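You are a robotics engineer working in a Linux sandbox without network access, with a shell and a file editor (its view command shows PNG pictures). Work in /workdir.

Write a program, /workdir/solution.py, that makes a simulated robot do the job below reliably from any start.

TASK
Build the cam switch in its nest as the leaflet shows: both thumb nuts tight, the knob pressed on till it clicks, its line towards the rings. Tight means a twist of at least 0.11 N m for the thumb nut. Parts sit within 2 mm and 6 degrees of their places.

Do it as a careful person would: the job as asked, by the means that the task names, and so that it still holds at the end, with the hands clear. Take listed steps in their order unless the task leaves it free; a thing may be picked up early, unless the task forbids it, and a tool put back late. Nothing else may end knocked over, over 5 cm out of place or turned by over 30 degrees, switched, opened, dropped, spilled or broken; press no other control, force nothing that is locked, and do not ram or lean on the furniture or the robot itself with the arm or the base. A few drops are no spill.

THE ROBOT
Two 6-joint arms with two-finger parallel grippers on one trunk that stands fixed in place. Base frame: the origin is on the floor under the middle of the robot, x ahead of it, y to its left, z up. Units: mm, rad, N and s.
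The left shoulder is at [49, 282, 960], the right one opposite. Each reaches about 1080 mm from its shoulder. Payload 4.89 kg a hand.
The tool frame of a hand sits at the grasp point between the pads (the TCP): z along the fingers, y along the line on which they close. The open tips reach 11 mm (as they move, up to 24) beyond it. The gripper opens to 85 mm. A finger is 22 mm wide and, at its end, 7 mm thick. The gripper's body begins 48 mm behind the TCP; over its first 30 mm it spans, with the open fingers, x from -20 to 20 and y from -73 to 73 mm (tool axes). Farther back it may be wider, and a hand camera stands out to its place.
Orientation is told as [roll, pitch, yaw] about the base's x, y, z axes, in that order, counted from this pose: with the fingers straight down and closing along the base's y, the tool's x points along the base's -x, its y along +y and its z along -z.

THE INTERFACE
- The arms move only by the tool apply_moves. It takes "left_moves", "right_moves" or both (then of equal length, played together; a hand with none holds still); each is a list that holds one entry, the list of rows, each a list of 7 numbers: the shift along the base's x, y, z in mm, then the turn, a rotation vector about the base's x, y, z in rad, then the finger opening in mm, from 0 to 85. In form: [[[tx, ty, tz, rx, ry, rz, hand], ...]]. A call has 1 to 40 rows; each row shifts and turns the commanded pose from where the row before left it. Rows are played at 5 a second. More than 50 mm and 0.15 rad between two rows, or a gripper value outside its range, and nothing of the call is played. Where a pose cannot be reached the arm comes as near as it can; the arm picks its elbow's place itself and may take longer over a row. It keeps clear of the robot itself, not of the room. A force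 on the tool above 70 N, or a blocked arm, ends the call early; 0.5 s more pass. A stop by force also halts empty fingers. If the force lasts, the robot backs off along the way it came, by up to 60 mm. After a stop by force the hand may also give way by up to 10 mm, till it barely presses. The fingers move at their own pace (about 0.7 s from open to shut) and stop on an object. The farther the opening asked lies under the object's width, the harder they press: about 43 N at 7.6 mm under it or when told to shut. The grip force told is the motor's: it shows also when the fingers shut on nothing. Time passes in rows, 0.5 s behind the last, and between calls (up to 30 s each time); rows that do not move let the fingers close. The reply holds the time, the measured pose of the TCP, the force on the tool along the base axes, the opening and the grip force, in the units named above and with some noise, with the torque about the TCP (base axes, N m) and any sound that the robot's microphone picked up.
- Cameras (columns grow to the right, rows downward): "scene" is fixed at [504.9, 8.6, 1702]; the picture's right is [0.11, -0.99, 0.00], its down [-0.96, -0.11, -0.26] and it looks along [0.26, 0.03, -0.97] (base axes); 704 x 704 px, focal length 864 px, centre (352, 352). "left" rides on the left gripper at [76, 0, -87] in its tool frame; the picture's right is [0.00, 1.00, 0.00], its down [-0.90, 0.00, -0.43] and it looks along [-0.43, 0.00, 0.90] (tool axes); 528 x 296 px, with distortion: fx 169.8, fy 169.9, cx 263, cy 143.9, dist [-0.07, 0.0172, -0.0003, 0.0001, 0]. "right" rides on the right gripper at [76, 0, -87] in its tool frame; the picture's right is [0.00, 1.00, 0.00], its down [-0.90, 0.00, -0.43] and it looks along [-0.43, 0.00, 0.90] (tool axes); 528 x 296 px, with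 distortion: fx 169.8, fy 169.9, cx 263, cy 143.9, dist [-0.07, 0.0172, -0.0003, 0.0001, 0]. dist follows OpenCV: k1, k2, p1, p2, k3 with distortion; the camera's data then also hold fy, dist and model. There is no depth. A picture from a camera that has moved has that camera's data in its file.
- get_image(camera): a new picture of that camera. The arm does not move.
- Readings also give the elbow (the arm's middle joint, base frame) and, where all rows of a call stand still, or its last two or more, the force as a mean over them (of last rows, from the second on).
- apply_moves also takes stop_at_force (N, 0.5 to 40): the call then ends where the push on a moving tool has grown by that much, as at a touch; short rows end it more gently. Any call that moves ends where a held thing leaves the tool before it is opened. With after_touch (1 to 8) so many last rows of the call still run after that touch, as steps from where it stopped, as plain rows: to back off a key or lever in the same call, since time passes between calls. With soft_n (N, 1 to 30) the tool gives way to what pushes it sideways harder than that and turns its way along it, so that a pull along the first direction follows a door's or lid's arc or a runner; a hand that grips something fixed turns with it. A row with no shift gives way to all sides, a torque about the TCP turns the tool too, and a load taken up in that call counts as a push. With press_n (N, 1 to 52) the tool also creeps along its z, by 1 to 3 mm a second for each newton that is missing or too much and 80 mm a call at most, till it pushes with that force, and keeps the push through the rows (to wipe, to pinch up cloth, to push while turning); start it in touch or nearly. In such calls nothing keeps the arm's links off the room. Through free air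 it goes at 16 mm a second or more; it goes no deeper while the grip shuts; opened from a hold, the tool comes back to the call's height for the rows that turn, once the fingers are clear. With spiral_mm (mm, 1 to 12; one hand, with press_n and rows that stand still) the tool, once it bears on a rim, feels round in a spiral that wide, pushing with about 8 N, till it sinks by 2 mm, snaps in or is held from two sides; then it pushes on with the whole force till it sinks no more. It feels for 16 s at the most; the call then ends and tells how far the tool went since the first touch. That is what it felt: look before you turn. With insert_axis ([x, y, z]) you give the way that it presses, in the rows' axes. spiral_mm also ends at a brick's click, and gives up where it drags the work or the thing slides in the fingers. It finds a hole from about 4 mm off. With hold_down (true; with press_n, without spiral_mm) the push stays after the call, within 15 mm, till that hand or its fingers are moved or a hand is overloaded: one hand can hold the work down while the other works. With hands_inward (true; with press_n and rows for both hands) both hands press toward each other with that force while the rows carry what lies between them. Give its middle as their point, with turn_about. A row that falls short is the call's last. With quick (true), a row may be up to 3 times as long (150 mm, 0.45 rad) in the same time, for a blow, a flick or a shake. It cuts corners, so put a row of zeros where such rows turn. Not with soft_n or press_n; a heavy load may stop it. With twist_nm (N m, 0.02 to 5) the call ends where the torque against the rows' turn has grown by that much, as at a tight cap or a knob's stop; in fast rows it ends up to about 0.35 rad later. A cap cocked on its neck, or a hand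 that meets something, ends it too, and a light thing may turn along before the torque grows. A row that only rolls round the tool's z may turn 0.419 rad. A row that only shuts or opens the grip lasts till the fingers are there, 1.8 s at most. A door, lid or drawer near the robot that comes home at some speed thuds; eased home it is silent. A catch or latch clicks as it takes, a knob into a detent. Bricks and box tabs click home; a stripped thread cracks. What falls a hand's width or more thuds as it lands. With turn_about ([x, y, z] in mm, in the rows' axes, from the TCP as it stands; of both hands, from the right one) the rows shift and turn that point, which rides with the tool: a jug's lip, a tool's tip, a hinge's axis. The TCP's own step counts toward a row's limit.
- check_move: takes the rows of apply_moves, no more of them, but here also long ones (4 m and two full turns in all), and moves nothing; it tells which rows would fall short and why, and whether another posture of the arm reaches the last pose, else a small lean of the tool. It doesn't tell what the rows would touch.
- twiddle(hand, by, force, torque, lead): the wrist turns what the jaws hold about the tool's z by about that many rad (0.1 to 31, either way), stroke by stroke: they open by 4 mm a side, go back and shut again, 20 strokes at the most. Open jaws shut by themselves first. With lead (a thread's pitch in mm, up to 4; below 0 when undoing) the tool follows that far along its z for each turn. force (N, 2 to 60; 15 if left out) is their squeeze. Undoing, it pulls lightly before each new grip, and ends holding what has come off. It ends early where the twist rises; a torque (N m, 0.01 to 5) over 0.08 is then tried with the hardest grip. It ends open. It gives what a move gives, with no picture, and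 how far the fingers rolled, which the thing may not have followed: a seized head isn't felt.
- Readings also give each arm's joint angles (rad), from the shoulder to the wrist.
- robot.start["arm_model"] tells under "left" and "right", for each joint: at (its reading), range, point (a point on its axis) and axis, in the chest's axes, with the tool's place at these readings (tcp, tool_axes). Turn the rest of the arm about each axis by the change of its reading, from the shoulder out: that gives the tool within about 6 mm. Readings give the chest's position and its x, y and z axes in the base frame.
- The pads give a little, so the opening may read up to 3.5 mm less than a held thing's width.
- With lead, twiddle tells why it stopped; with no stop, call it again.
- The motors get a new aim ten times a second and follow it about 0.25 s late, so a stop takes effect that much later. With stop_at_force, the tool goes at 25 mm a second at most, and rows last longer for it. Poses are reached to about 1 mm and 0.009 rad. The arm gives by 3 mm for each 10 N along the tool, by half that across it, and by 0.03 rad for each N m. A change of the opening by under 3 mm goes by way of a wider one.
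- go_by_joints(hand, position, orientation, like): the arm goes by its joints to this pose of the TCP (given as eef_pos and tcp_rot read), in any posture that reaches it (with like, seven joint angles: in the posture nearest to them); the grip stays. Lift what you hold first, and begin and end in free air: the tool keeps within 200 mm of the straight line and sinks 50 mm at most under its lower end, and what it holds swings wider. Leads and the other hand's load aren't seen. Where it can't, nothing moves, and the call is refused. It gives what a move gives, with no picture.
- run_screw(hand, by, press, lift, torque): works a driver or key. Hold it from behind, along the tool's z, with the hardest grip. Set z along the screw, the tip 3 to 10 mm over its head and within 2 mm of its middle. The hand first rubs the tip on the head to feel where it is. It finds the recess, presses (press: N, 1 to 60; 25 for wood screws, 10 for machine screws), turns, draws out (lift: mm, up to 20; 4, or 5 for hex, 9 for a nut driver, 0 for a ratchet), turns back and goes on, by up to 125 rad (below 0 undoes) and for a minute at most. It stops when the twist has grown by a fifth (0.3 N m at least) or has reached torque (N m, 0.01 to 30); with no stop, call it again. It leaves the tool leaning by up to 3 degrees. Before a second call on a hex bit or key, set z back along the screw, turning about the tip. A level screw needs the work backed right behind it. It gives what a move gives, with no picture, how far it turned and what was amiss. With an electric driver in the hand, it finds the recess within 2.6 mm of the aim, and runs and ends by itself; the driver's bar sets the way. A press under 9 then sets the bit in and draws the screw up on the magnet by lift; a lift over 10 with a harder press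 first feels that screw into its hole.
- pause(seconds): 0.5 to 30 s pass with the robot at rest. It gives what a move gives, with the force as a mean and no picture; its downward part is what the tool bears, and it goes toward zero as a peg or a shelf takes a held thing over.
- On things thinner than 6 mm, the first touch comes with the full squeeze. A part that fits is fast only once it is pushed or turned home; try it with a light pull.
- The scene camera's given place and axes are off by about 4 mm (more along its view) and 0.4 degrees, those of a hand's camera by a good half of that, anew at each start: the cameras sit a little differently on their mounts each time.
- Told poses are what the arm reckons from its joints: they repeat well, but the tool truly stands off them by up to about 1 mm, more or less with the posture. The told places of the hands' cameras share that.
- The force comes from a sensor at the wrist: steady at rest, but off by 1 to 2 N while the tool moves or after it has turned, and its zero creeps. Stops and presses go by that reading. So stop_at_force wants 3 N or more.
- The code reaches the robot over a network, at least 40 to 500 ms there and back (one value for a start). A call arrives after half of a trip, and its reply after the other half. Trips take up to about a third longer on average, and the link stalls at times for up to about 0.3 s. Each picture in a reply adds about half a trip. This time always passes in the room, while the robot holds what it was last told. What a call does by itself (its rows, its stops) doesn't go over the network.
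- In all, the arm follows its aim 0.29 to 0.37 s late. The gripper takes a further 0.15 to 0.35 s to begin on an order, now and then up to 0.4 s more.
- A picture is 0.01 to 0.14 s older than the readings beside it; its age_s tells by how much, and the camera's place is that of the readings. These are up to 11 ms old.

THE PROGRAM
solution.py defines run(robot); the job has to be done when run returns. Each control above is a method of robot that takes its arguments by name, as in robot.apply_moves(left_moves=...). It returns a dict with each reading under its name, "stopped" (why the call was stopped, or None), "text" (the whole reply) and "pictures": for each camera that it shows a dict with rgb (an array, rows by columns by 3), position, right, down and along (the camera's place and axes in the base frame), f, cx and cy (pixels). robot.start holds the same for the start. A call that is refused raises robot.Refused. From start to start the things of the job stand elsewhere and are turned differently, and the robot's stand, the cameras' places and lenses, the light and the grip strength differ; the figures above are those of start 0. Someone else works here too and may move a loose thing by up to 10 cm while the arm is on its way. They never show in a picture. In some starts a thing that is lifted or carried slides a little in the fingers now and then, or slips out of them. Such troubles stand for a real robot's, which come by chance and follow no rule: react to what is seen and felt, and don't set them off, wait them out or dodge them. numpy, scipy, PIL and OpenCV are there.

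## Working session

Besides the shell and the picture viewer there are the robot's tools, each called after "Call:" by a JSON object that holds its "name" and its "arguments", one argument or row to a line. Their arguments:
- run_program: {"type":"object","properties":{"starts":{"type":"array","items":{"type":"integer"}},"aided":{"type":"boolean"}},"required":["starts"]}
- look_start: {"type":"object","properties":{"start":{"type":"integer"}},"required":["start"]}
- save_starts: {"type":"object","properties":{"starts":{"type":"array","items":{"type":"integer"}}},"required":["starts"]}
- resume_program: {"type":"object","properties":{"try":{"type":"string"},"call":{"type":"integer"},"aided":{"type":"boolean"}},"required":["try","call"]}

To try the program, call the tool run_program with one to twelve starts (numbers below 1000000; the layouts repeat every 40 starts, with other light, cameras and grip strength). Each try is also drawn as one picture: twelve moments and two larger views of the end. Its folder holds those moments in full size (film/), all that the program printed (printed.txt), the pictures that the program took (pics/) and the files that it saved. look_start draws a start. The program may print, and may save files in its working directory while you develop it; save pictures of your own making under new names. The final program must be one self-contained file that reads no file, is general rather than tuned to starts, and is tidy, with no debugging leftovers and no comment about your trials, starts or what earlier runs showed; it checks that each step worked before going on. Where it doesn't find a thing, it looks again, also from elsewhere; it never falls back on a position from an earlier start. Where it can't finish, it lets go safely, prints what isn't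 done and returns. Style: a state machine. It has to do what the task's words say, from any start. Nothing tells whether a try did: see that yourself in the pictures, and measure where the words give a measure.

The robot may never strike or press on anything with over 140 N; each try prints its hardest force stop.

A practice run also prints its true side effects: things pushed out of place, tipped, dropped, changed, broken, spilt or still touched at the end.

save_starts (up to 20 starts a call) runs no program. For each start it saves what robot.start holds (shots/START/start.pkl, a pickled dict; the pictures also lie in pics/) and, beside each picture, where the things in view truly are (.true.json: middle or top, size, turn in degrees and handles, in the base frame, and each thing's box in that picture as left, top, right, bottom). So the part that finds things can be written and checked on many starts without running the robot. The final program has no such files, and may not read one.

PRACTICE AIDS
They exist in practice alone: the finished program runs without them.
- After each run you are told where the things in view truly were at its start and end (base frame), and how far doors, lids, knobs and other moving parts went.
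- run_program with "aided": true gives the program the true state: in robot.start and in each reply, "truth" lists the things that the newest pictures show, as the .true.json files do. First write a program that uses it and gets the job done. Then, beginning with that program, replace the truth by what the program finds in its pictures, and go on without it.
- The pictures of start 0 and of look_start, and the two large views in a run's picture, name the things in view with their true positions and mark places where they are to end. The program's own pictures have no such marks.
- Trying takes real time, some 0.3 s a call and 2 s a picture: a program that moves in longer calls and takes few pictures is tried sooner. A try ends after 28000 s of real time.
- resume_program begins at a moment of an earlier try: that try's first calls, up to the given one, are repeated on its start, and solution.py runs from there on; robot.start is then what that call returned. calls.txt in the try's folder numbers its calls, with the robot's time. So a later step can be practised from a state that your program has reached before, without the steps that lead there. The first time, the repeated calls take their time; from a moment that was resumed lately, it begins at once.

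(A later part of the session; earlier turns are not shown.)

```bash
cd /workdir; ls; wc -l src/*.py; cat mk.sh; cat src/a_geom.py src/b_parts.py
```

```text
__pycache__
mk.sh
pics
runs
shots
solution.py
src
src_v1
src_v2a
src_v2b
start0
w
  137 src/a_geom.py
  142 src/b_parts.py
  336 src/c_vision.py
  178 src/d_arm.py
  263 src/e_bench.py
  454 src/f_job.py
 1510 total
#!/bin/bash
cd /workdir; cat src/*.py w/x_keys.py $1 w/dev.py > solution.py; python3 -m py_compile solution.py; date
"""Builds the cam switch in its nest, in the order of the leaflet.

The scene camera finds the things roughly. The hand nearer to the nest (the
builder) calibrates its camera on the nest, measures each part from close by,
fits it and looks whether it sits. A part that is out of the builder's reach,
hemmed in, tipped over or askew in the fingers is first stood on a free spot.
Units: mm, rad, N, N m.
"""
import re
from collections import Counter
from dataclasses import dataclass
from enum import Enum, auto
from functools import cached_property
from itertools import product

import cv2
import numpy as np
from scipy.ndimage import maximum_filter1d
from scipy.optimize import least_squares
from scipy.spatial import ConvexHull
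from scipy.spatial.transform import Rotation

PI = np.pi
UP = np.array([0.0, 0.0, 1.0])
BENCH_Z = 730.0


# ---------------------------------------------------------------- geometry

def frame(x=0.0, y=0.0, z=0.0, yaw=0.0, pitch=0.0, roll=0.0):
    cy, sy, cp, sp = np.cos(yaw), np.sin(yaw), np.cos(pitch), np.sin(pitch)
    cr, sr = np.cos(roll), np.sin(roll)
    return np.array([[cy * cp, cy * sp * sr - sy * cr, cy * sp * cr + sy * sr, x],
                     [sy * cp, sy * sp * sr + cy * cr, sy * sp * cr - cy * sr, y],
                     [-sp, cp * sr, cp * cr, z],
                     [0.0, 0.0, 0.0, 1.0]])


def inverse(T):
    return np.linalg.inv(T)


def apply(T, points):
    return np.asarray(points, float) @ T[:3, :3].T + T[:3, 3]


def yaw_of(T):
    return np.arctan2(T[1, 0], T[0, 0])


def numbers_of(T):
    """The six numbers from which frame() makes T."""
    return np.r_[T[:3, 3], yaw_of(T), -np.arcsin(np.clip(T[2, 0], -1, 1)), np.arctan2(T[2, 1], T[2, 2])]


def wrap(angle, period=2 * PI):
    return (angle + period / 2) % period - period / 2


def length(v):
    return np.linalg.norm(v, axis=-1)


def unit(v):
    return v / np.maximum(length(v), 1e-9)[..., None]


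def grid(*axes):
    return np.stack(np.meshgrid(*axes), -1).reshape(-1, len(axes))


def subdivide(line, step):
    """The corners of a line, with points between them that lie at most a step apart."""
    line = np.asarray(line, float)
    return np.vstack([np.linspace(a, b, int(np.ceil(length(b - a) / step)), endpoint=False)
                      for a, b in zip(line, line[1:])] + [line[-1]])


def circle(radius, x=0.0, y=0.0, lobes=0.0):
    """An outline, anticlockwise; with lobes, that of a cam."""
    a = np.linspace(0, 2 * PI, 4 * int(max(3, 0.9 * radius)), endpoint=False)
    r = radius + lobes * np.cos(4 * a)
    return np.c_[x + r * np.cos(a), y + r * np.sin(a)]


def oblong(half_x, half_y):
    return np.array([(1.0, -1.0), (1.0, 1.0), (-1.0, 1.0), (-1.0, -1.0)]) * (half_x, half_y)


def rim(outline, z, facing=1, drop=0.0):
    """Edge points round an outline on a face that looks up (1) or down (-1), with a side face of height drop.

    An edge point is four vectors: its place, the edge's direction, and the normals of the two
    faces that meet there, each as long as its face is wide.
    """
    cap = facing * np.ptp(outline, axis=0).mean() * UP
    corners = np.c_[outline, np.full(len(outline), z)]
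    points = []
    for start, end in zip(corners, np.roll(corners, -1, 0)):
        along = unit(end - start)
        side = drop * np.cross(along, UP) if drop else cap
        places = np.linspace(start, end, max(1, int(length(end - start) / 2)) + 2)[1:-1]
        points += [(place, along, cap, side) for place in places]
    return np.array(points)


class Solid:
    """The convex hull of some points."""

    def __init__(self, points):
        self.points = np.asarray(points, float)
        faces = np.unique(ConvexHull(points).equations.round(4), axis=0)
        self.normals, self.offsets = faces[:, :3].T, faces[:, 3]

    def distance(self, points):
        """How far each point lies outside, at least."""
        return (points @ self.normals + self.offsets).max(-1)

    def entry(self, eye, points, skin=0.8):
        """Where the lines from eye (0) through the points (1) get under its skin; inf where they miss."""
        rate = (points - eye) @ self.normals + 1e-9
        at = -(eye @ self.normals + self.offsets + skin) / rate
        near, far = np.where(rate < 0, at, -np.inf).max(-1), np.where(rate > 0, at, np.inf).min(-1)
        return np.where(near < far, near, np.inf)


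class Prism(Solid):
    """A convex outline drawn up from low to high."""

    def __init__(self, outline, low, high):
        super().__init__([(x, y, z) for z in (low, high) for x, y in outline])
        sides = [(dy, -dx, 0.0) for dx, dy in np.roll(outline, -1, 0) - outline]
        uprights = [((*corner, z), UP, sides[i - 1], sides[i])
                    for i, corner in enumerate(outline) for z in np.arange(low + 2.5, high - 2, 2)]
        self.edges = np.vstack([rim(outline, high, 1, high - low), rim(outline, low, -1, high - low), uprights])


# ------------------------------------------------------------------- parts

@dataclass(frozen=True)
class Grip:
    """Two opposite faces of a part, for the pads."""
    yaw: float               # of the hand against the part
    width: float
    half_length: float
    low: float
    high: float
    true: bool = True        # it holds the part well enough to fit it

    @cached_property
    def points(self):
        return grid(np.linspace(-1, 1, 9) * self.half_length, [0], np.linspace(self.low, self.high, 9))


@dataclass(frozen=True, eq=False)
class Kind:
    """A sort of thing, in its own frame: the origin is the middle of its foot."""
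    name: str
    colour: str
    solids: tuple
    period: float            # it looks the same after this turn
    marks: tuple = ()        # edges within its top and bottom faces
    grips: tuple = ()
    grip_z: float = 0.0      # finger tips over its foot
    pins: tuple = ()         # thin, mirroring solids that pictures hardly show

    @cached_property
    def points(self):
        return np.vstack([solid.points for solid in self.solids + self.pins])

    @cached_property
    def middle(self):
        return UP * max(solid.points[:, 2].max() for solid in self.solids) / 2

    @cached_property
    def radius(self):
        return length(self.points[:, :2]).max()

    @property
    def dim(self):
        """Whether pictures show no more of it than its outline and its marks."""
        return self.colour in ("dark", "brass")

    @cached_property
    def edges(self):
        return np.vstack([solid.edges for solid in self.solids] + list(self.marks))


RODS = ((20.0, 16.0), (-20.0, -16.0))
ROD_TOP, SHAFT_TOP, THREAD_PITCH = 68.7, 72.0, 0.8
NEST_TOP, NEST_FLOOR = 12.0, 8.0


def slab(name, colour, thickness, grip_z, **more):
    return Kind(name, colour, (Prism(oblong(28, 24), 0, thickness),), PI, grip_z=grip_z,
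                grips=(Grip(0, 48, 28, 0, thickness), Grip(PI / 2, 56, 24, 0, thickness)), **more)


def holes(thickness, top_radius):
    """The marks of the holes for the rods and the shaft, on both faces."""
    return tuple(rim(outline, z, facing) for z, facing, radius in ((thickness, 1, top_radius), (0, -1, 5))
                 for outline in (circle(radius), circle(2.8, *RODS[0]), circle(2.8, *RODS[1])))


NEST = Kind("nest", "grey", (Prism(oblong(48, 36), 0, NEST_TOP),), PI)
PLATE = slab("shaft plate", "dark", 12, 5.5,
             pins=(Prism(oblong(3, 3), 12, SHAFT_TOP), *(Prism(circle(3, *rod), 12, ROD_TOP) for rod in RODS)))
BLUE, YELLOW, RED = DECKS = [slab(colour + " deck", colour, 13, 2.0, marks=holes(13, 14.2))
                             for colour in ("blue", "yellow", "red")]
DIAL = slab("dial plate", "light", 9, 1.5, marks=holes(9, 5) + tuple(rim(circle(3, 0, y), 9) for y in (-20, 20)))
CAM = Kind("cam", "light", (Prism(circle(12, lobes=1), 0, 10),), PI / 2, (rim(oblong(3.3, 3.3), 10),),
           tuple(Grip(i * PI / 8, 22, 6, 0, 10) if i % 4 == 2 else Grip(i * PI / 8, 25, 2, 0, 10, False)
                 for i in range(8)), 2.0)
NUT = Kind("thumb nut", "brass", (Prism(circle(7.45), 0, 15.5),), PI / 12, (rim(circle(3), 0, -1),),
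           tuple(Grip(i * PI / 12, 14.7, 1.5, 1, 15) for i in range(12)), 5.0)
KNOB = Kind("knob", "dark", (Prism(circle(13), 0, 12), Prism(oblong(5.5, 15.8), 12, 27)), PI,
            (rim(oblong(1.2, 14), 27),),
            (Grip(PI / 2, 12, 14, 12, 27), Grip(0, 32, 4, 12, 27, False),
             *(Grip(i * PI / 12, 26, 2, 0, 12, False) for i in range(4, 9))), 17.0)

LEAFLET_HALF, LEAFLET_TOP = 210.0, 262.0
LEAFLET = Kind("leaflet", "light", (Solid([(x, y, z) for x, z in ((0, 0), (150, LEAFLET_TOP), (193, 0))
                                           for y in (-LEAFLET_HALF - 4, LEAFLET_HALF + 4)]),), 2 * PI)


@dataclass(frozen=True)
class Step:
    """A step of the leaflet: where the part's foot ends in the nest's frame, and how high it first engages."""
    kind: Kind
    seat: tuple
    entry: float


ON_RODS, ON_SHAFT = NEST_FLOOR + ROD_TOP, NEST_FLOOR + SHAFT_TOP
STEPS = (Step(PLATE, (0, 0, NEST_FLOOR), NEST_TOP),
         Step(BLUE, (0, 0, 20), ON_RODS), Step(CAM, (0, 0, 22.5), ON_SHAFT),
         Step(YELLOW, (0, 0, 33), ON_RODS), Step(CAM, (0, 0, 35.5), ON_SHAFT),
         Step(RED, (0, 0, 46), ON_RODS), Step(CAM, (0, 0, 48.5), ON_SHAFT),
         Step(DIAL, (0, 0, 59), ON_RODS),
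         Step(NUT, (*RODS[0], 68), ON_RODS), Step(NUT, (*RODS[1], 68), ON_RODS),
         Step(KNOB, (0, 0, 68.5), ON_SHAFT))


@dataclass(eq=False)
class Thing:
    kind: Kind
    pose: np.ndarray
    score: float = 1.0
    sure: bool = True        # it is known which way up it lies

    @property
    def middle(self):
        return apply(self.pose, self.kind.middle)

    @property
    def xy(self):
        return self.middle[:2]

    @property
    def points(self):
        return apply(self.pose, self.kind.points)

    @property
    def tilt(self):
        return np.arccos(np.clip(self.pose[2, 2], -1, 1))

    def nudged(self, x):
        """Its pose after the shift and the turn about its middle that the six numbers x give."""
        return frame(*(self.middle + x[:3]), *x[3:]) @ frame(*-self.middle) @ self.pose

    def distance(self, points, pins=True):
        points = apply(inverse(self.pose), points)
        return np.min([solid.distance(points) for solid in self.kind.solids + self.kind.pins * pins], 0)

    def entry(self, eye, points):
        eye, points = (apply(inverse(self.pose), p) for p in (eye, points))
        return np.min([solid.entry(eye, points) for solid in self.kind.solids + self.kind.pins], 0)
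```

```bash
cd /workdir; cat src/c_vision.py
```

```text
# ------------------------------------------------------------------ vision

def ramp(value, low, high):
    return np.clip((value - low) / (high - low), 0, 1).astype(np.float32)


def blur(image, sigma):
    return cv2.GaussianBlur(image, (0, 0), sigma)


def quarter(image):
    return cv2.resize(np.float32(image), None, fx=0.25, fy=0.25, interpolation=cv2.INTER_AREA)


def vivid(rgb):
    """Makes colour count more than shade."""
    return rgb + 1.5 * (rgb - rgb.mean(-1, keepdims=True))


def colour_masks(rgb, seen=True):
    """How far each pixel has each colour, judged against the green bench around it."""
    log = np.log(np.maximum(rgb, 0) + 4)
    tint = log[..., ::2] - log[..., 1:2]
    green = (tint[..., 0] < -0.08) & (tint[..., 1] < -0.03) & (tint.sum(-1) < -0.2) & seen
    red, blue = np.moveaxis(tint - (np.median(tint[green], 0) if green.sum() > 400 else (-0.19, -0.17)), -1, 0)
    bench = ramp(np.hypot(red, blue), 0.15, 0.08) * seen
    shade, share = quarter(log[..., 1] * (bench > 0.9)), quarter(bench > 0.9)
    level = (blur(shade, 8) + 0.01 * shade.sum() / (share.sum() + 1)) / (blur(share, 8) + 0.01)
    bright = log[..., 1] - cv2.resize(level, rgb.shape[1::-1])
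    masks = {"blue": ramp(blue - red, 0.2, 0.4), "red": ramp(red + np.minimum(blue, 0), 0.4, 0.6),
             "yellow": ramp(-blue, 0.1, 0.3)}
    grey = (1 - bench) * (1 - np.maximum.reduce(list(masks.values())))
    masks.update(bench=bench, bright=bright, grey=grey, light=grey * ramp(bright, -0.1, 0.15),
                 dark=np.maximum(grey * ramp(bright, 0.15, -0.05), ramp(bright, -0.9, -1.2) * (grey + bench)),
                 brass=np.maximum(ramp(-blue, 0.06, 0.18), 0.7 * grey * ramp(bright, 0.2, 0.4)))
    return {name: np.float32(mask * seen) for name, mask in masks.items()}


class View:
    """A picture with its camera; pose, where given, replaces the camera's told pose."""

    def __init__(self, picture, pose=None, lowest_row=np.inf):
        self.rgb = np.asarray(picture["rgb"], np.float32)
        if pose is None:
            pose = frame(*picture["position"])
            pose[:3, :3] = Rotation.from_matrix(np.c_[picture["right"], picture["down"], picture["along"]]).as_matrix()
        self.pose, self.lowest_row = pose, lowest_row
        self.focal = np.array([picture["f"], picture.get("fy", picture["f"])], np.float32)
        self.centre = np.array([picture["cx"], picture["cy"]], np.float32) - 0.5
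        self.dist = picture.get("dist", (0, 0, 0, 0, 0))

    @property
    def eye(self):
        return self.pose[:3, 3]

    @cached_property
    def masks(self):
        masks = colour_masks(blur(self.rgb, 0.7))
        return {**masks, "light": np.maximum(masks["light"], 0.85 * masks["grey"])}      # its sides lie in shade

    @cached_property
    def grain(self):
        """The usual step between neighbouring pixels, which is noise."""
        steps = length(vivid(np.diff(cv2.blur(self.rgb, (1, 3)), axis=1)))
        return np.median(steps / np.sqrt(self.rgb[:, 1:].mean(-1) + 10))

    @cached_property
    def tones(self):
        return vivid(2 * np.sqrt(blur(self.rgb, 0.6) + 10))

    def pixels(self, q):
        """Pixels of points given in the camera's frame."""
        depth = np.maximum(q[..., 2], 1.0)
        x, y = q[..., 0] / depth, q[..., 1] / depth
        k1, k2, p1, p2, k3 = self.dist
        r = np.minimum(x * x + y * y, 9.0)
        s = 1 + r * (k1 + r * (k2 + r * k3))
        bent = np.stack([x * s + 2 * p1 * x * y + p2 * (r + 2 * x * x),
                         y * s + 2 * p2 * x * y + p1 * (r + 2 * y * y)], -1)
        return np.clip(bent * self.focal + self.centre, -1e4, 1e4)

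    def project(self, points):
        return self.pixels(apply(inverse(self.pose), points))

    def inside(self, uv, margin=0.0):
        size = np.array(self.rgb.shape[1::-1])
        return np.all((uv >= margin) & (uv <= size - 1 - margin), -1)

    @staticmethod
    def sample(image, uv, smoothness=cv2.INTER_LINEAR):
        return cv2.remap(image, uv.astype(np.float32), None, smoothness, borderMode=cv2.BORDER_REPLICATE)

    def trace(self, edges, poses):
        """For each pose in the camera's frame: the edge points' pixels, their normals, and which of them show."""
        poses = np.float32(poses)
        place, along, *faces = np.float32(edges).swapaxes(0, 1)[:, None] @ poses[:, :3, :3].swapaxes(1, 2)
        place = place + poses[:, None, :3, 3]
        uv = self.pixels(place)
        normal = unit(self.pixels(place + 0.3 * along) - uv)[..., ::-1] * np.float32([-1, 1])
        widths = [-self.focal[0] * (face * place).sum(-1) / (place * place).sum(-1) for face in faces]
        wide, narrow = np.maximum(*widths), np.minimum(*widths)
        level = (wide > 3) & ((narrow < 1) | (narrow > 3))
        upright = (wide * narrow < 0) & (np.abs((along * unit(place)).sum(-1)) < 0.9)
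        return uv, normal, np.where(edges[:, 1, 2] == 0, level, upright) & self.inside(uv, 6)

    def sees(self, points, things):
        """Which of the points none of the things hides."""
        entries = [thing.entry(self.eye, points) > 1 for thing in things]
        return np.all([self.inside(self.project(points)), *entries], 0)

    def edges_of(self, thing, others=()):
        """The edge points of a thing that this view should show."""
        edges = thing.kind.edges
        edges = edges[self.trace(edges, [inverse(self.pose) @ thing.pose])[2][0]]
        points = apply(thing.pose, edges[:, 0])
        entries = np.array([other.entry(self.eye, points) for other in (thing, *others)])
        shows = entries.min(0) > 1
        if thing.kind.dim:
            shows &= np.isinf(entries[0]) | np.all(edges[:, 2] == edges[:, 3], -1)
        return edges[shows]

    def match(self, edges, pose, reach):
        """Looks up to reach pixels to both sides of each edge point for the sharpest step."""
        uv, normal, _ = (a[0] for a in self.trace(edges, [pose]))
        offsets = np.arange(-reach - 0.75, reach + 0.76, 0.25)
        line = uv[:, None] + offsets[None, :, None] * normal[:, None]
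        along = normal[:, None, ::-1] * [1, -1]
        profile = vivid(sum(self.sample(self.rgb, line + a * along, cv2.INTER_CUBIC) for a in (-0.8, 0.0, 0.8)) / 3)
        step = length(profile[:, 4:] - profile[:, :-4]) / np.sqrt(np.abs(profile.mean((1, 2))) + 10)[:, None]
        offsets = offsets[3:-3]
        before, here, after = step[:, :-2], step[:, 1:-1], step[:, 2:]
        peaks = here * ((here >= before) & (here > after))
        at = np.arange(len(uv)), np.argmax(peaks * np.exp(-0.5 * (offsets / reach) ** 2), 1)
        bend = np.minimum(before[at] - 2 * here[at] + after[at], -1e-6)
        shift = offsets[at[1]] + 0.125 * np.clip((before[at] - after[at]) / bend, -1, 1)
        return uv + shift[:, None] * normal, normal, ramp(peaks[at] - 2 * self.grain, 0, 0.8)


def fit(views, thing, spread, others=(), reaches=(4, 2.5, 1.5), mount_spread=(0,) * 6):
    """Nudges a thing, and if allowed the camera on its mount, till its edges lie on those of the pictures.

    The spreads tell about how far each of the six numbers may be off. Gives the thing, scored by
    the share of its edges that the pictures bear out, and the camera's nudge.
    """
    spread = np.r_[spread, mount_spread].astype(float)
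    numbers = np.diag(spread)[:, spread > 0]
    sights = [(view, view.edges_of(thing, others)) for view in views]
    sights = [(view, edges) for view, edges in sights if len(edges) > 7]
    if not sights:
        return Thing(thing.kind, thing.pose, 0.0), frame()

    def poses(x):
        pose, mount = thing.nudged(numbers[:6] @ x), frame(*numbers[6:] @ x)
        return [inverse(view.pose @ mount) @ pose for view, _ in sights]

    def misses(x):
        uv = np.vstack([view.pixels(apply(pose, edges[:, 0])) for (view, edges), pose in zip(sights, poses(x))])
        return ((uv - found) * normal).sum(1)

    def residuals(x):
        miss, scale = misses(x), 0.2 * reach
        return np.r_[weight * np.sign(miss) * scale * np.sqrt(np.log1p((miss / scale) ** 2)), 0.4 * x]

    x = np.zeros(numbers.shape[1])
    for reach in reaches:
        matches = [view.match(edges, pose, reach) for (view, edges), pose in zip(sights, poses(x))]
        found, normal, weight = map(np.concatenate, zip(*matches))
        x = least_squares(residuals, x, max_nfev=12).x
    borne_out = (np.abs(misses(x)) < 0.8) & (weight > 0.2)
    return Thing(thing.kind, thing.nudged(numbers[:6] @ x), borne_out.mean()), frame(*numbers[6:] @ x)


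def best_of(things):
    return max(things, key=lambda thing: thing.score, default=None)


def likeness(view, kind, poses, reach):
    """From 0 to 2, how well each pose lays the kind's body on its colour and its edges near steps."""
    uv, normal, shows = view.trace(kind.edges[::1 + len(kind.edges) // 130], inverse(view.pose) @ poses)
    step = length(view.sample(view.tones, uv + reach * normal) - view.sample(view.tones, uv - reach * normal))
    body = 0.8 * uv + 0.2 * uv.mean(1, keepdims=True)
    return (np.tanh(step / 4) * shows).sum(1) / (shows.sum(1) + 3) + view.sample(view.masks[kind.colour], body).mean(1)


def likely_poses(views, kind, places, others):
    """Poses of a part that lies anyhow, its middle near one of the places, bred from random ones."""
    chance = np.random.default_rng(0)
    odds = np.ones(len(places))
    for view in views:
        column, row = np.clip(view.project(places).round().astype(int), 0, np.array(view.rgb.shape[1::-1]) - 1).T
        coloured = blur(view.masks[kind.colour], kind.radius / 4)[row, column]
        odds *= np.where(view.sees(places, others), coloured ** 2 + 1e-3, 0.3)
    for pitch, yaw in ((0, 0), (PI, 0), (PI / 2, kind.period / 2), (PI / 2, 0)):
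        middles = chance.choice(places, 1500, p=odds / odds.sum())
        turns = Rotation.from_euler("ZYZ", [(a, pitch, yaw) for a in chance.uniform(0, 2 * PI, len(middles))])
        for reach in np.geomspace(2 + kind.radius / 10, 1, 12):
            poses = np.tile(frame(), (len(middles), 1, 1))
            poses[:, :3, :3], poses[:, :3, 3] = turns.as_matrix(), middles - turns.apply(kind.middle)
            buried = sum(other.distance(middles) < (4.5 if other.kind is kind else 2) for other in others)
            score = np.mean([np.where(view.sees(middles, others), likeness(view, kind, poses, reach), 1.2)
                             for view in views], 0) - buried
            parents = np.tile(np.argsort(-score)[:24], 12)
            noise = reach * chance.normal(size=(len(parents), 6)) * (np.arange(len(parents)) // 24 / 11)[:, None]
            middles = middles[parents] + noise[:, :3]
            turns = Rotation.from_rotvec(noise[:, 3:] / (4 + kind.radius / 2)) * turns[parents]
        for flip in (frame(), frame(roll=PI), frame(pitch=PI)):
            yield poses[parents[0]] @ frame(*kind.middle) @ flip @ frame(*-kind.middle)


def locate(views, kind, poses, others, bench_z, least):
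    """Fits a part from each of the poses; of the fits that score over least, gives the best, or None."""
    found = [fit(views, Thing(kind, pose), (3, 3, 3, 0.2, 0.2, 0.2), others, (2.5, 1.5))[0] for pose in poses]

    def evidence(part):
        return (part.score - 0.5) * sum(len(view.edges_of(part, others)) for view in views)

    def filled(part):
        body = (0.75 * part.points + 0.25 * part.middle)[None, :len(kind.solids[0].points)]
        shows = np.array([view.sees(body, others) for view in views]) + 0.01
        return np.average([view.sample(view.masks[kind.colour], view.project(body)) for view in views], weights=shows)

    def possible(part):
        massive = [other for other in others if kind is not CAM or other.kind not in DECKS]
        return part.points[:, 2].min() > bench_z - 4 and all(
            other.distance((part.points + part.middle) / 2, pins=False).min() > (-4 if other.kind is NEST else 0)
            for other in massive)

    dev_found(found, evidence, filled)  # DEV
    return max((part for part in found if part.score > least and filled(part) > 0.58 and possible(part)),
               key=evidence, default=None)


class Chart:
    """A picture redrawn from above, one pixel a millimetre, with a mask for each colour."""
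    LEVEL = 10.0

    def __init__(self, view, middle, half, bench_z):
        self.view, self.bench_z = view, bench_z
        self.corner = np.round(np.asarray(middle, float) - half)
        x, y = np.meshgrid(*(corner + np.arange(2 * half) for corner in self.corner))
        uv = view.project(np.stack([x, y, np.full(x.shape, bench_z + self.LEVEL)], -1))
        seen = view.inside(uv) & (uv[..., 1] < view.lowest_row)
        self.masks = colour_masks(view.sample(blur(view.rgb, 0.7), uv, cv2.INTER_CUBIC), seen)
        self.free = np.uint8(seen)

    def spots(self, points):
        """Where points of the room show in the chart."""
        eye = self.view.eye
        rays = points - eye
        reach = (eye[2] - self.bench_z - self.LEVEL) / np.maximum(-rays[:, 2:], 5.0)
        return eye[:2] + reach * rays[:, :2] - self.corner

    def paint(self, image, points, value, origin=(0, 0)):
        hull = cv2.convexHull(np.int32(np.round(8 * (self.spots(points) - origin))))
        cv2.fillConvexPoly(image, hull, value, shift=3)

    def cover(self, thing):
        """Takes what a known thing hides out of the search."""
        for solid in thing.kind.solids + thing.kind.pins:
            outward = unit((solid.points - solid.points.mean(0)) * [1, 1, 0])
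            self.paint(self.free, apply(thing.pose, solid.points + 2 * outward), 0)

    def bench_outline(self):
        solid = cv2.morphologyEx(np.uint8(blur(self.masks["bench"], 2) > 0.8), cv2.MORPH_OPEN, np.ones((9, 9)))
        contours = cv2.findContours(solid, cv2.RETR_EXTERNAL, cv2.CHAIN_APPROX_SIMPLE)[0]
        if not contours:
            return None
        return cv2.convexHull(max(contours, key=cv2.contourArea))[:, 0] + self.corner

    def keep_within(self, outline):
        within = cv2.fillConvexPoly(np.zeros_like(self.free), cv2.convexHull(np.int32(outline - self.corner)), 1)
        self.free &= cv2.dilate(within, np.ones((5, 5)))

    def find_leaflet(self):
        """Finds the leaflet by its lower edge: a long border with paper behind it and bench before it."""
        paper, bench = quarter(self.masks["light"]), quarter(self.masks["bench"])
        x, y = 4.0 * np.mgrid[-64:65, -64:65][::-1]
        found = []
        for yaw in np.radians(np.arange(-50, 51, 2)):
            back, side = x * np.cos(yaw) + y * np.sin(yaw), np.abs(y * np.cos(yaw) - x * np.sin(yaw))
            sheet, front, ends = (np.float32(m) / m.sum() for m in (
                (back > 0) & (back < 24) & (side < LEAFLET_HALF), (back < 0) & (back > -24) & (side < LEAFLET_HALF),
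                (back > 0) & (back < 24) & (side > LEAFLET_HALF + 8) & (side < LEAFLET_HALF + 40)))
            score = cv2.filter2D(paper, -1, sheet - 0.2 * ends, borderType=cv2.BORDER_CONSTANT) \
                + cv2.filter2D(bench, -1, front - sheet, borderType=cv2.BORDER_CONSTANT)
            _, top, _, at = cv2.minMaxLoc(score)
            if top > 1:
                found.append(Thing(LEAFLET, frame(*(self.corner + 4 * np.array(at) + 1.5), self.bench_z, yaw), top))
        return best_of(found)

    def find(self, kind, count=1, least=0.45):
        """The best matches for upright things of one kind; each is then taken out of the search."""
        found = []
        size = 0.45 * np.sqrt(cv2.contourArea(cv2.convexHull(np.float32(kind.points[:, :2]))))
        for _ in range(count):
            mask = self.masks[kind.colour] * self.free
            inner, outer = (cv2.blur(mask, (2 * int(k * size) + 1,) * 2) for k in (0.9, 1.9))
            blobs = inner - outer
            matches = []
            for _ in range(6):
                _, top, _, at = cv2.minMaxLoc(blobs)
                if top < 0.15:
                    break
                cv2.circle(blobs, at, int(2 * size), 0, -1)
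                matches.append(self.match(kind, mask, np.array(at)))
            best = best_of(matches)
            if best is None or best.score < least:
                break
            self.cover(best)
            found.append(best)
        return found

    def match(self, kind, mask, at):
        """Turns and shifts the kind's silhouette till it fills with its colour, with none around it."""
        half, slack = int(kind.radius + 1.4 * kind.middle[2] + 8), int(4 + 0.25 * kind.radius)
        side = 2 * (half + slack) + 1
        patch, bright = (cv2.getRectSubPix(a, (side, side), at.astype(float)) for a in (mask, self.masks["bright"]))
        found = []
        for yaw in np.arange(0, kind.period - 0.01, PI / 24):
            pose = frame(*(self.corner + at), self.bench_z, yaw)
            body = np.zeros((2 * half + 1,) * 2, np.float32)
            for solid in kind.solids:
                self.paint(body, apply(pose, solid.points), 1.0, at - half)
            around = cv2.dilate(body, cv2.getStructuringElement(cv2.MORPH_ELLIPSE, (11, 11))) - body
            score = cv2.matchTemplate(patch, body / body.sum() - around / around.sum(), cv2.TM_CCORR)
            if kind is KNOB:
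                line, bar = np.zeros_like(body), np.zeros_like(body)
                self.paint(line, apply(pose, kind.marks[0][:, 0]), 1.0, at - half)
                self.paint(bar, apply(pose, kind.marks[0][:, 0] * [4, 1, 1]), 1.0, at - half)
                contrast = cv2.matchTemplate(bright, line / line.sum() - bar / bar.sum(), cv2.TM_CCORR)
                score += 0.4 * np.tanh(2 * contrast) - 0.1
            _, top, _, shift = cv2.minMaxLoc(score)
            found.append(Thing(kind, frame(*(self.corner + at + shift - slack), self.bench_z, yaw), top))
        return best_of(found)
```

```bash
cd /workdir; cat src/d_arm.py src/e_bench.py
```

```text
# -------------------------------------------------------------------- arms
# A hand's frame sits at the TCP, with z up the hand, y along the closing line and the camera
# towards -x. A stance is the six numbers of that frame, its yaw not wrapped.

class Mishap(Exception):
    """Something went otherwise than planned."""


def stance(x, y, z, yaw=0.0, pitch=0.0, roll=0.0):
    return np.array([x, y, z, yaw, pitch, roll], float)


def at_height(place, z):
    return np.r_[place[:2], z, place[3:]]


def tip_reach(opening):
    """How far the finger tips stand beyond the TCP."""
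    return np.sqrt(57.5 ** 2 - (opening / 2 - 5.5) ** 2) - 33.0


HAND_BALLS = ((0, 0, 95, 42), (0, 0, 130, 45), (0, 0, 185, 48), (0, 0, 242, 66), (50, 0, 140, 30),
              (-82, 0, 100, 28), (-55, 0, 125, 25))
PAD_HALF = 11.0
LEAN_RANGE = (-0.6, 1.0)     # beyond it, the camera or the wrist meets the bench


def hand_shape(opening):
    """The fingers and the hand as balls: their middles and radii."""
    tip, pad = -tip_reach(opening), opening / 2
    outer = ((PAD_HALF, pad, tip + 36), (PAD_HALF, pad, tip), (PAD_HALF, pad + 7, tip), (9, pad + 13, tip + 8),
             (11, pad + 18, tip + 24), (14, pad + 31, tip + 48), (14, 70, 68))
    inner = ((20, pad + 14, tip + 42), (20, pad + 2, tip + 42), (20, 11, 68), (20, 0, 68))
    profile = np.vstack([subdivide(outer, 6), subdivide(inner, 6)])
    fingers = (profile[:, None] * grid(np.linspace(-1, 1, 7), (-1, 1), (1,))).reshape(-1, 3)
    balls = np.vstack([np.c_[fingers, np.zeros(len(fingers))], HAND_BALLS])
    return balls[:, :3], balls[:, 3]


class Arm:
    def __init__(self, robot, side):
        self.robot, self.side = robot, side
        self.reading = robot.start
        self.opening = 85.0
        self.load = None         # width of what it should be holding
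        self.sounds = ""
        self.camera = inverse(self.pose) @ View(robot.start["pictures"][side]).pose
        self.calibrated = False
        model = robot.start["arm_model"][side]
        point, axis = np.array(model["point"]), np.array(model["axis"])
        self.base = point[0] + robot.start["chest position"]
        self.span = sum(length(np.cross(point[b] - point[a], axis[1])) for a, b in ((1, 3), (3, 4)))
        self.sidestep = (point[5] - point[0]) @ axis[1]
        self.wrist = abs((point[6] - point[5]) @ axis[5])
        self.tool = abs((model["tcp"] - point[5]) @ axis[6])
        self.rest = stance(430, self.base[1] * 1.12, BENCH_Z + 250)
        self.take_stock()

    def read(self, name):
        return np.array(self.reading[f"{self.side}_{name}"], float)

    @property
    def pose(self):
        return frame(*self.read("eef_pos"), *self.read("tcp_rot")[::-1])

    @property
    def measured(self):
        return self.stance_of(self.pose)

    def take_stock(self):
        """After a call that moved the arm by itself, the readings are all that is known of its aim."""
        self.stance, self.aim, self.agreed = self.measured, self.measured, 0

    def heading(self, xy):
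        """Direction of the arm's plane with the wrist over xy."""
        d = np.asarray(xy)[:2] - self.base[:2]
        return np.arctan2(d[1], d[0]) - np.arcsin(np.clip(self.sidestep / length(d), -1, 1))

    def stance_of(self, pose):
        """The stance for a pose, its yaw counted from the middle of the wrist's range."""
        place = numbers_of(pose)
        heading = self.heading(place)
        place[3] = heading + wrap(place[3] - heading)
        return place

    def stretch(self, place):
        """The share of the arm's span that a stance takes; over 1 it is out of reach."""
        ahead, side, up = frame(*place)[:3, :3].T
        top = place[:3] + self.tool * up
        heading = self.heading(top)
        across = np.array([-np.sin(heading), np.cos(heading), 0.0])
        link = unit(np.cross(across, up))
        wrist = top - self.wrist * link - self.sidestep * across
        twist = max(abs(np.arctan2(side @ link, ahead @ link)), abs(place[3] - heading))
        return length(wrist - self.base) / self.span if twist < 2.8 and wrist[2] > BENCH_Z + 145 else np.inf

    def look(self):
        picture = self.robot.get_image(camera=self.side)["pictures"][self.side]
        return View(picture, self.pose @ self.camera, lowest_row=165)

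    def call(self, control, **arguments):
        """Runs a control and tells why it stopped early, or None."""
        self.reading = getattr(self.robot, control)(**arguments)
        self.sounds += str(self.reading.get("heard") or "")
        if self.load is not None and not self.load - 4.0 < self.read("grip_width") < self.load + 2.5:
            self.load = None
            self.take_stock()
            raise Mishap(f"the {self.side} hand does not hold its part: it is {self.read('grip_width')} mm open")
        short = [name for name in self.reading if name.startswith(f"{self.side} hand out of reach")]
        return self.reading["stopped"] or next(iter(short), None)

    def move(self, *places, pace=40.0, rest=0, free=True, **options):
        """Goes through the stances; tells whether a stop that the options ask for ended it."""
        path, last = [], self.stance
        for place in places or [last]:
            steps = int(np.ceil(max(1, length((place - last)[:3]) / pace, np.abs(place - last)[3:].sum() / 0.13)))
            path += list(np.linspace(last, place, steps + 1)[1:])
            last = place
        path += [last] * rest
        for first in range(0, len(path), 40):
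            leg = [self.aim] + path[first:first + 40]
            rows = [[*(b - a)[:3], *Rotation.from_matrix(frame(*b)[:3, :3] @ frame(*a)[:3, :3].T).as_rotvec(),
                     self.opening] for a, b in zip(leg, leg[1:])]
            stopped = self.call("apply_moves", **{self.side + "_moves": [np.array(rows).tolist()]}, **options)
            self.stance, self.aim = leg[-1].copy(), leg[-1].copy()
            if stopped and "on the row's line" in stopped and length((leg[-1] - leg[1])[:2]) < 0.01:
                self.stance[2] = self.aim[2] = self.pose[2, 3]
            elif stopped or "press_n" in options:
                self.take_stock()
            elif free:
                self.agreed = min(self.agreed + 1, 5)
                self.aim += (self.measured - self.aim) / self.agreed
            if stopped and not options:
                raise Mishap(stopped)
            if stopped:
                return True
        return False

    def raised(self, z):
        """Its stance at the height z, or as high as it reaches there."""
        while z > self.stance[2] and 1.001 < self.stretch(at_height(self.stance, z)) < np.inf:
            z -= 1
        return at_height(self.stance, z)

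    def rise(self, z, **options):
        return self.move(self.raised(z), **options)

    def home_in(self, place):
        """Goes to a place close by, and makes up for what the arm falls short of it sideways."""
        goal = place
        for _ in range(5):
            self.move(goal, pace=10, free=False)
            error = (self.measured - place)[:2]
            if length(error) < 0.45:
                break
            goal = goal - stance(*0.7 * error, 0)

    def feel(self, z, force=5.0, pace=1.0):
        """Sinks to z, or till it meets something; tells whether it did."""
        return z < self.stance[2] and self.rise(z, pace=pace, free=False, stop_at_force=force)

    def grip(self, opening, load=None):
        self.opening, self.load = float(opening), load
        if self.call("apply_moves", **{self.side + "_moves": [[[0.0] * 6 + [self.opening]]]}):
            self.take_stock()

    def twiddle(self, by, torque):
        """Turns the nut in its fingers; tells how far, and the twist that stopped it or else 0."""
        self.opening, self.load = NUT.grips[0].width + 8, None
        stopped = self.call("twiddle", hand=self.side, by=by, torque=torque, lead=float(np.copysign(THREAD_PITCH, by)))
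        self.take_stock()
        told = re.search(r"at about ([\d.]+) N m", stopped or "")
        twist = float(told[1]) if told else torque * ("twist" in (stopped or ""))
        if stopped and not twist and by > 0:
            raise Mishap(stopped)
        return self.reading.get("fingers rolled", 0.0), twist


# --------------------------------------------------------------- the bench

@dataclass
class Grasp:
    arm: Arm
    part: Thing
    place: np.ndarray
    width: float
    opening: float
    pitch: float             # of the hand, for setting the part down
    exact: bool              # upright and in the middle, as fitting needs it
    cost: float


DETOUR, NO_GAIN = 10.0, 100.0    # costs of a grasp that is not exact, and of one that leaves the part as it lies


def hold(part, grip, flip, lean, shift):
    """The hand's pose for a grip on a part as it lies, the pitch that sets it down more upright, and a cost."""
    kind = part.kind
    face = part.pose @ frame(yaw=grip.yaw + flip)
    roll = np.arcsin(np.clip(face[2, 1], -1, 1))
    if abs(roll) > 0.6:
        return None
    level = frame(*apply(face, grip.points.mean(0)), np.arctan2(-face[0, 1], face[1, 1]), 0, roll)
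    lying = inverse(level) @ part.pose
    tilt = np.arctan2(lying[0, 2], lying[2, 2])
    foot = apply(lying, kind.points)[:, 2].min()
    tips = foot + kind.grip_z if abs(tilt) < 0.5 else max(foot + 1.5, -14)
    pad = level @ frame(shift, 0, tips + (PAD_HALF - 1) * abs(np.sin(lean)), 0, lean)

    # A part rights itself from a small tilt; one on its head goes by way of its side.
    wanted, slack = (lean - tilt, 0.45) if abs(tilt) < 2.3 else (lean - wrap(tilt - PI) - np.copysign(PI / 2, lean), 0.05)
    pitch = np.clip(wanted, *LEAN_RANGE)
    cost = 30 * abs(pitch - wanted) + 20 * abs(roll)
    if abs(pitch - wanted) > slack:
        pitch, cost = lean, NO_GAIN
    standing = frame(pitch=pitch) @ inverse(pad) @ part.pose
    overhang = apply(standing, kind.points)[:, 2].min() + (PAD_HALF - 1) * abs(np.sin(pitch))
    pad = pad @ frame(z=max(overhang + 0.5, 0) / np.cos(pitch))
    across, _, up = apply(inverse(pad) @ face, grip.points).T
    depth = np.minimum(up, PAD_HALF - np.abs(across)).max()
    return (pad @ frame(z=tip_reach(grip.width)), pitch, cost + 15 / depth) if depth > 2.5 else None


class Bench:
    """What is known of the things on the bench, and where the hands fit between them."""

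    def __init__(self, arms):
        self.arms, self.builder = arms, None
        self.z = BENCH_Z
        self.outline = self.nest = self.leaflet = None
        self.built, self.loose = [], []
        self.clutter = []        # what was taken for a part, or met where nothing should be
        self.missed = []         # the stances of grasps that took hold of nothing
        self.scene_error = np.zeros(3)

    # ---- what is where

    @property
    def fixed(self):
        return [thing for thing in (self.nest, self.leaflet) if thing] + self.built

    @property
    def wanted(self):
        return [step.kind for step in STEPS[len(self.built):]]

    @property
    def top(self):
        """How high the things stand, apart from the leaflet."""
        return max([self.z + 30] + [thing.points[:, 2].max() for thing in self.things(self.leaflet)])

    @property
    def safe_z(self):
        """The height at which an empty hand passes over them."""
        return max(self.top, self.z + ON_SHAFT) + 38

    def things(self, but=None):
        return [thing for thing in self.fixed + self.loose if thing is not but]

    def seated(self, step):
        return Thing(step.kind, self.nest.pose @ frame(*step.seat))

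    def stands(self, part):
        return part.tilt < 1e-3 and abs(part.pose[2, 3] - self.z) < 0.1

    def find_fallen(self, views, step, guess=None):
        """Finds a step's part on its seat or lying anyhow: near a guess, or else, less surely, around the nest."""
        kind, seated = step.kind, self.seated(step)
        xy, half = (guess.xy, 16 + kind.radius / 2) if guess else (self.nest.xy, 85)
        least = 0.55 if guess is None else 0.64 if kind.dim else 0.72
        others = [thing for thing in self.things() if length(thing.xy - xy) < half + 60 + thing.kind.radius]
        places = grid(*(np.arange(-half, half, 2.5) + middle for middle in xy), self.z + np.arange(4, 105, 2.5))
        gaps = np.min([places[:, 2] - self.z] + [thing.distance(places) for thing in others
                                                 if thing is not self.leaflet], 0)
        vain = np.any([thing.distance(places) < 0 for thing in [self.leaflet] + self.clutter * (not guess)], 0)
        places = places[(gaps > 2) & (gaps < kind.radius + 2) & ~vain]
        dev_study(views, kind, places, others)  # DEV
        poses = likely_poses(views, kind, places, others) if views and len(places) else ()
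        return locate(views, kind, [seated.pose, (guess or seated).pose, *poses], others, self.z, least)

    def chart(self, view, middle, half):
        chart = Chart(view, middle, half, self.z)
        chart.keep_within(np.vstack([circle(1050, *arm.base[:2]) for arm in self.arms]))
        if self.outline is not None:
            chart.keep_within(self.outline)
        for thing in self.fixed + self.clutter:
            chart.cover(thing)
        return chart

    def take_in(self, view):
        """Brings what is known up to date with a wide picture."""
        chart = self.chart(view, (750, 50), 520)
        first_sight = self.nest is None
        if first_sight and not self.find_fixtures(chart):
            return
        before, self.loose = self.loose, []
        for kind in (BLUE, YELLOW, RED, DIAL, PLATE, KNOB, CAM, NUT):
            unseen, seen = [part for part in before if part.kind is kind], []
            for found in chart.find(kind, self.wanted.count(kind)):
                found.sure = first_sight
                seen.append(next((part for part in unseen if length(part.xy - found.xy) < 9), found))
                unseen = [part for part in unseen if part not in seen]
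            self.loose += (seen + unseen)[:self.wanted.count(kind)]

    def find_fixtures(self, chart):
        outline = chart.bench_outline()
        if outline is None:
            return False
        chart.keep_within(outline)
        leaflet = chart.find_leaflet()
        if leaflet is None:
            return False
        chart.cover(leaflet)
        for nest in chart.find(NEST):
            self.outline, self.leaflet, self.nest = outline, leaflet, self.refine(chart.view, [nest])
            self.builder = min(self.arms, key=lambda arm: max(
                length(self.seated(step).xy - arm.base[:2]) for step in STEPS))
        return self.nest is not None

    def refine(self, view, guesses, others=()):
        """The best fit from the guesses of a standing thing, each also turned crosswise."""
        return best_of(fit([view], Thing(guess.kind, guess.pose @ frame(yaw=turn)), (5, 5, 0, 0.2, 0, 0), others)[0]
                       for guess in guesses for turn in (0, guess.kind.period / 2))

    def correct(self, nest):
        """Moves all that was seen from afar by as much as the nest has turned out to be off."""
        error = nest.middle - self.nest.middle
        for thing in self.things():
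            thing.pose = frame(*error) @ thing.pose
        self.outline = self.outline + error[:2]
        self.scene_error += error
        self.nest, self.z = nest, nest.pose[2, 3]

    # ---- where a hand fits

    def clearance(self, places, opening, things=None):
        middles, radii = hand_shape(opening)
        points = np.array([apply(frame(*place), middles) for place in places])
        return min([np.inf] + [(thing.distance(points) - radii).min() for thing in things or self.things()
                               if length(points[..., :2] - thing.xy).min() < thing.kind.radius + 80])

    def route(self, arm, place, z):
        """Stances that take a hand to a place at the height z or over it, drawn back where the way is not free."""
        start, end = arm.raised(max(arm.stance[2], z)), at_height(place, max(place[2], z))
        routes = [[start, end]] + [[start, *(stance(p[0] - back, *p[1:4]) for p in (start, end)), end]
                                   for back in (0, 40, 80, 120, 180)]
        for route in routes:
            way = np.vstack([np.linspace(a, b, 12)[1:-1] for a, b in zip(route, route[1:])])
            if max(map(arm.stretch, way)) < 1 and self.clearance(way, arm.opening) > 2:
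                return route + [place]
        return routes[0] + [place]

    def skim(self, arm, route, kind, held):
        """Lowers a route to just over what stands on the way, so that a held part has not far to fall."""
        way, heights = subdivide(route, 18), []
        for place in way:
            part = Thing(kind, frame(*place) @ held)
            tops = [thing.points[:, 2].max() for thing in self.things(self.leaflet)
                    if length(thing.xy - part.xy) < thing.kind.radius + length(part.points[:, :2] - part.xy).max() + 6]
            z = place[2] + max([self.z + 12] + tops) + 10 - part.points[:, 2].min()
            while z < place[2] and (arm.stretch(at_height(place, z)) > 1
                                    or self.clearance([at_height(place, z)], arm.load) < 6):
                z += 5
            heights.append(min(z, place[2]))
        way[:, 2] = maximum_filter1d(heights, 3)
        return way

    def viewpoint(self, arm, target, yaw, back=10.0, pitch=0.0, z=None):
        """The cost and the stance of the view of a point nearest to a wish; back is the camera's distance."""
        z = z or self.safe_z
        changes = grid(np.arange(-8, 9) * 0.4, (0, 0.15, 0.35, -0.15, -0.3, -0.45), (0, -30, 30, 70, 110, 160),
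                       np.arange(0, max(self.safe_z - z, 0) + 20, 25))
        costs = np.abs(changes) @ (1.5, 3, 1 / 30, 1 / 50)
        for i in np.argsort(costs):
            turn, nod, farther, higher = changes[i]
            camera = apply(frame(0, 0, 0, yaw + turn, pitch + nod), arm.camera[:3, 3])
            over = apply(frame(*target, yaw + turn), [-back - farther, 0, 0]) - camera
            place = stance(*over[:2], z + higher, yaw + turn, pitch + nod)
            _, down, depth = apply(inverse(frame(*place) @ arm.camera), target)
            both = place, at_height(place, max(place[2], self.safe_z))
            if (-0.62 < down / depth < 0.3 and place[4] >= LEAN_RANGE[0]
                    and max(map(arm.stretch, both)) < 0.995 and self.clearance(both, 85) > 6):
                return costs[i], place
        return np.inf, None

    def plan_grasp(self, part, arms, may_fit=True):
        """The cheapest grasp of a part, or None."""
        best = None
        leans = np.arange(LEAN_RANGE[0], LEAN_RANGE[1] + 0.01, 0.1).round(2)
        ways = sorted(product(leans, (0, -4, 4, -8, 8, -13, 13)), key=lambda way: 12 * abs(way[0]) + abs(way[1]) / 6)
        for (lean, shift), grip, flip in product(ways, part.kind.grips, (0, PI)):
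            true = may_fit and grip.true and lean == shift == 0 and part.tilt < 1e-3
            least = DETOUR * (not true) + 12 * abs(lean) + abs(shift) / 6 + 3 * (not grip.true)
            found = None if best and least > best.cost else hold(part, grip, flip, lean, shift)
            for arm in arms if found else ():
                place = arm.stance_of(found[0])
                cost = least + found[2] + 0.4 * abs(place[3] - arm.heading(place))
                cost += sum(DETOUR * (length((place - miss) * [1, 1, 1, 40, 40, 40]) < 15) for miss in self.missed)
                if arm is not self.builder:
                    cost += 2 + DETOUR * true
                if best and cost + 1 > best.cost or max(map(arm.stretch, (place, at_height(place, self.safe_z)))) > 0.993:
                    continue
                if part.distance(apply(found[0], hand_shape(grip.width + 2)[0]), pins=False).min() < 0:
                    continue
                descent = [place + stance(0, 0, up) for up in (0, 8, 20, 40)]
                for gap in (8.0, 5.0, 3.0, 2.0):
                    opening = grip.width + 2 * gap
                    if best and cost + 8 / gap > best.cost:
                        break
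                    room = self.clearance(descent, opening, [part] + self.things(part))
                    if room > 0.3 and (best is None or cost + 8 / room < best.cost):
                        best = Grasp(arm, part, place, grip.width, opening, found[1],
                                     true and arm is self.builder, cost + 8 / room)
        return best

    def plan_setdown(self, grasp, held):
        """The stance that stands a held part on a free spot where the builder can go on with it, or None."""
        arm, kind = grasp.arm, grasp.part.kind
        spots = grid(np.arange(450, 950, 15.0), np.arange(-400, 500, 15.0), [self.z + 2])
        margins = {LEAFLET: 50, NEST: 15}
        room = np.min([thing.distance(spots) - margins.get(thing.kind, 0) for thing in self.things() + self.clutter]
                      + [[cv2.pointPolygonTest(np.float32(self.outline), spot[:2], True) for spot in spots]], 0)
        room -= kind.radius
        cost = length(spots[:, :2] - arm.stance[:2]) + 15 * np.maximum(35 - room, 0)
        spots = [spots[i] for i in np.argsort(cost) if room[i] > 6
                 and self.builder.stretch(stance(*spots[i, :2], self.safe_z, self.builder.heading(spots[i]))) < 0.96]
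        for spot, turn in product(spots[:20] + spots[20::15], (0, 1, -1, 2, -2, 3, -3, 4)):
            yaw = arm.stance[3] + arm.heading(spot) - arm.heading(arm.stance) + turn * PI / 4
            hanging = Thing(kind, frame(0, 0, 0, yaw, grasp.pitch) @ held)
            hand = frame(*(spot[:2] - hanging.xy), self.z - hanging.points[:, 2].min(), yaw, grasp.pitch)
            place = arm.stance_of(hand)
            both = place, at_height(place, self.safe_z + 20)
            if max(map(arm.stretch, both)) > 0.99 or self.clearance(both, grasp.width + 16) < 4:
                continue
            if hanging.tilt < 0.5:
                return place
            sequel = self.plan_grasp(Thing(kind, hand @ held), [self.builder])
            if sequel and sequel.cost < NO_GAIN:
                return place
        return None
```

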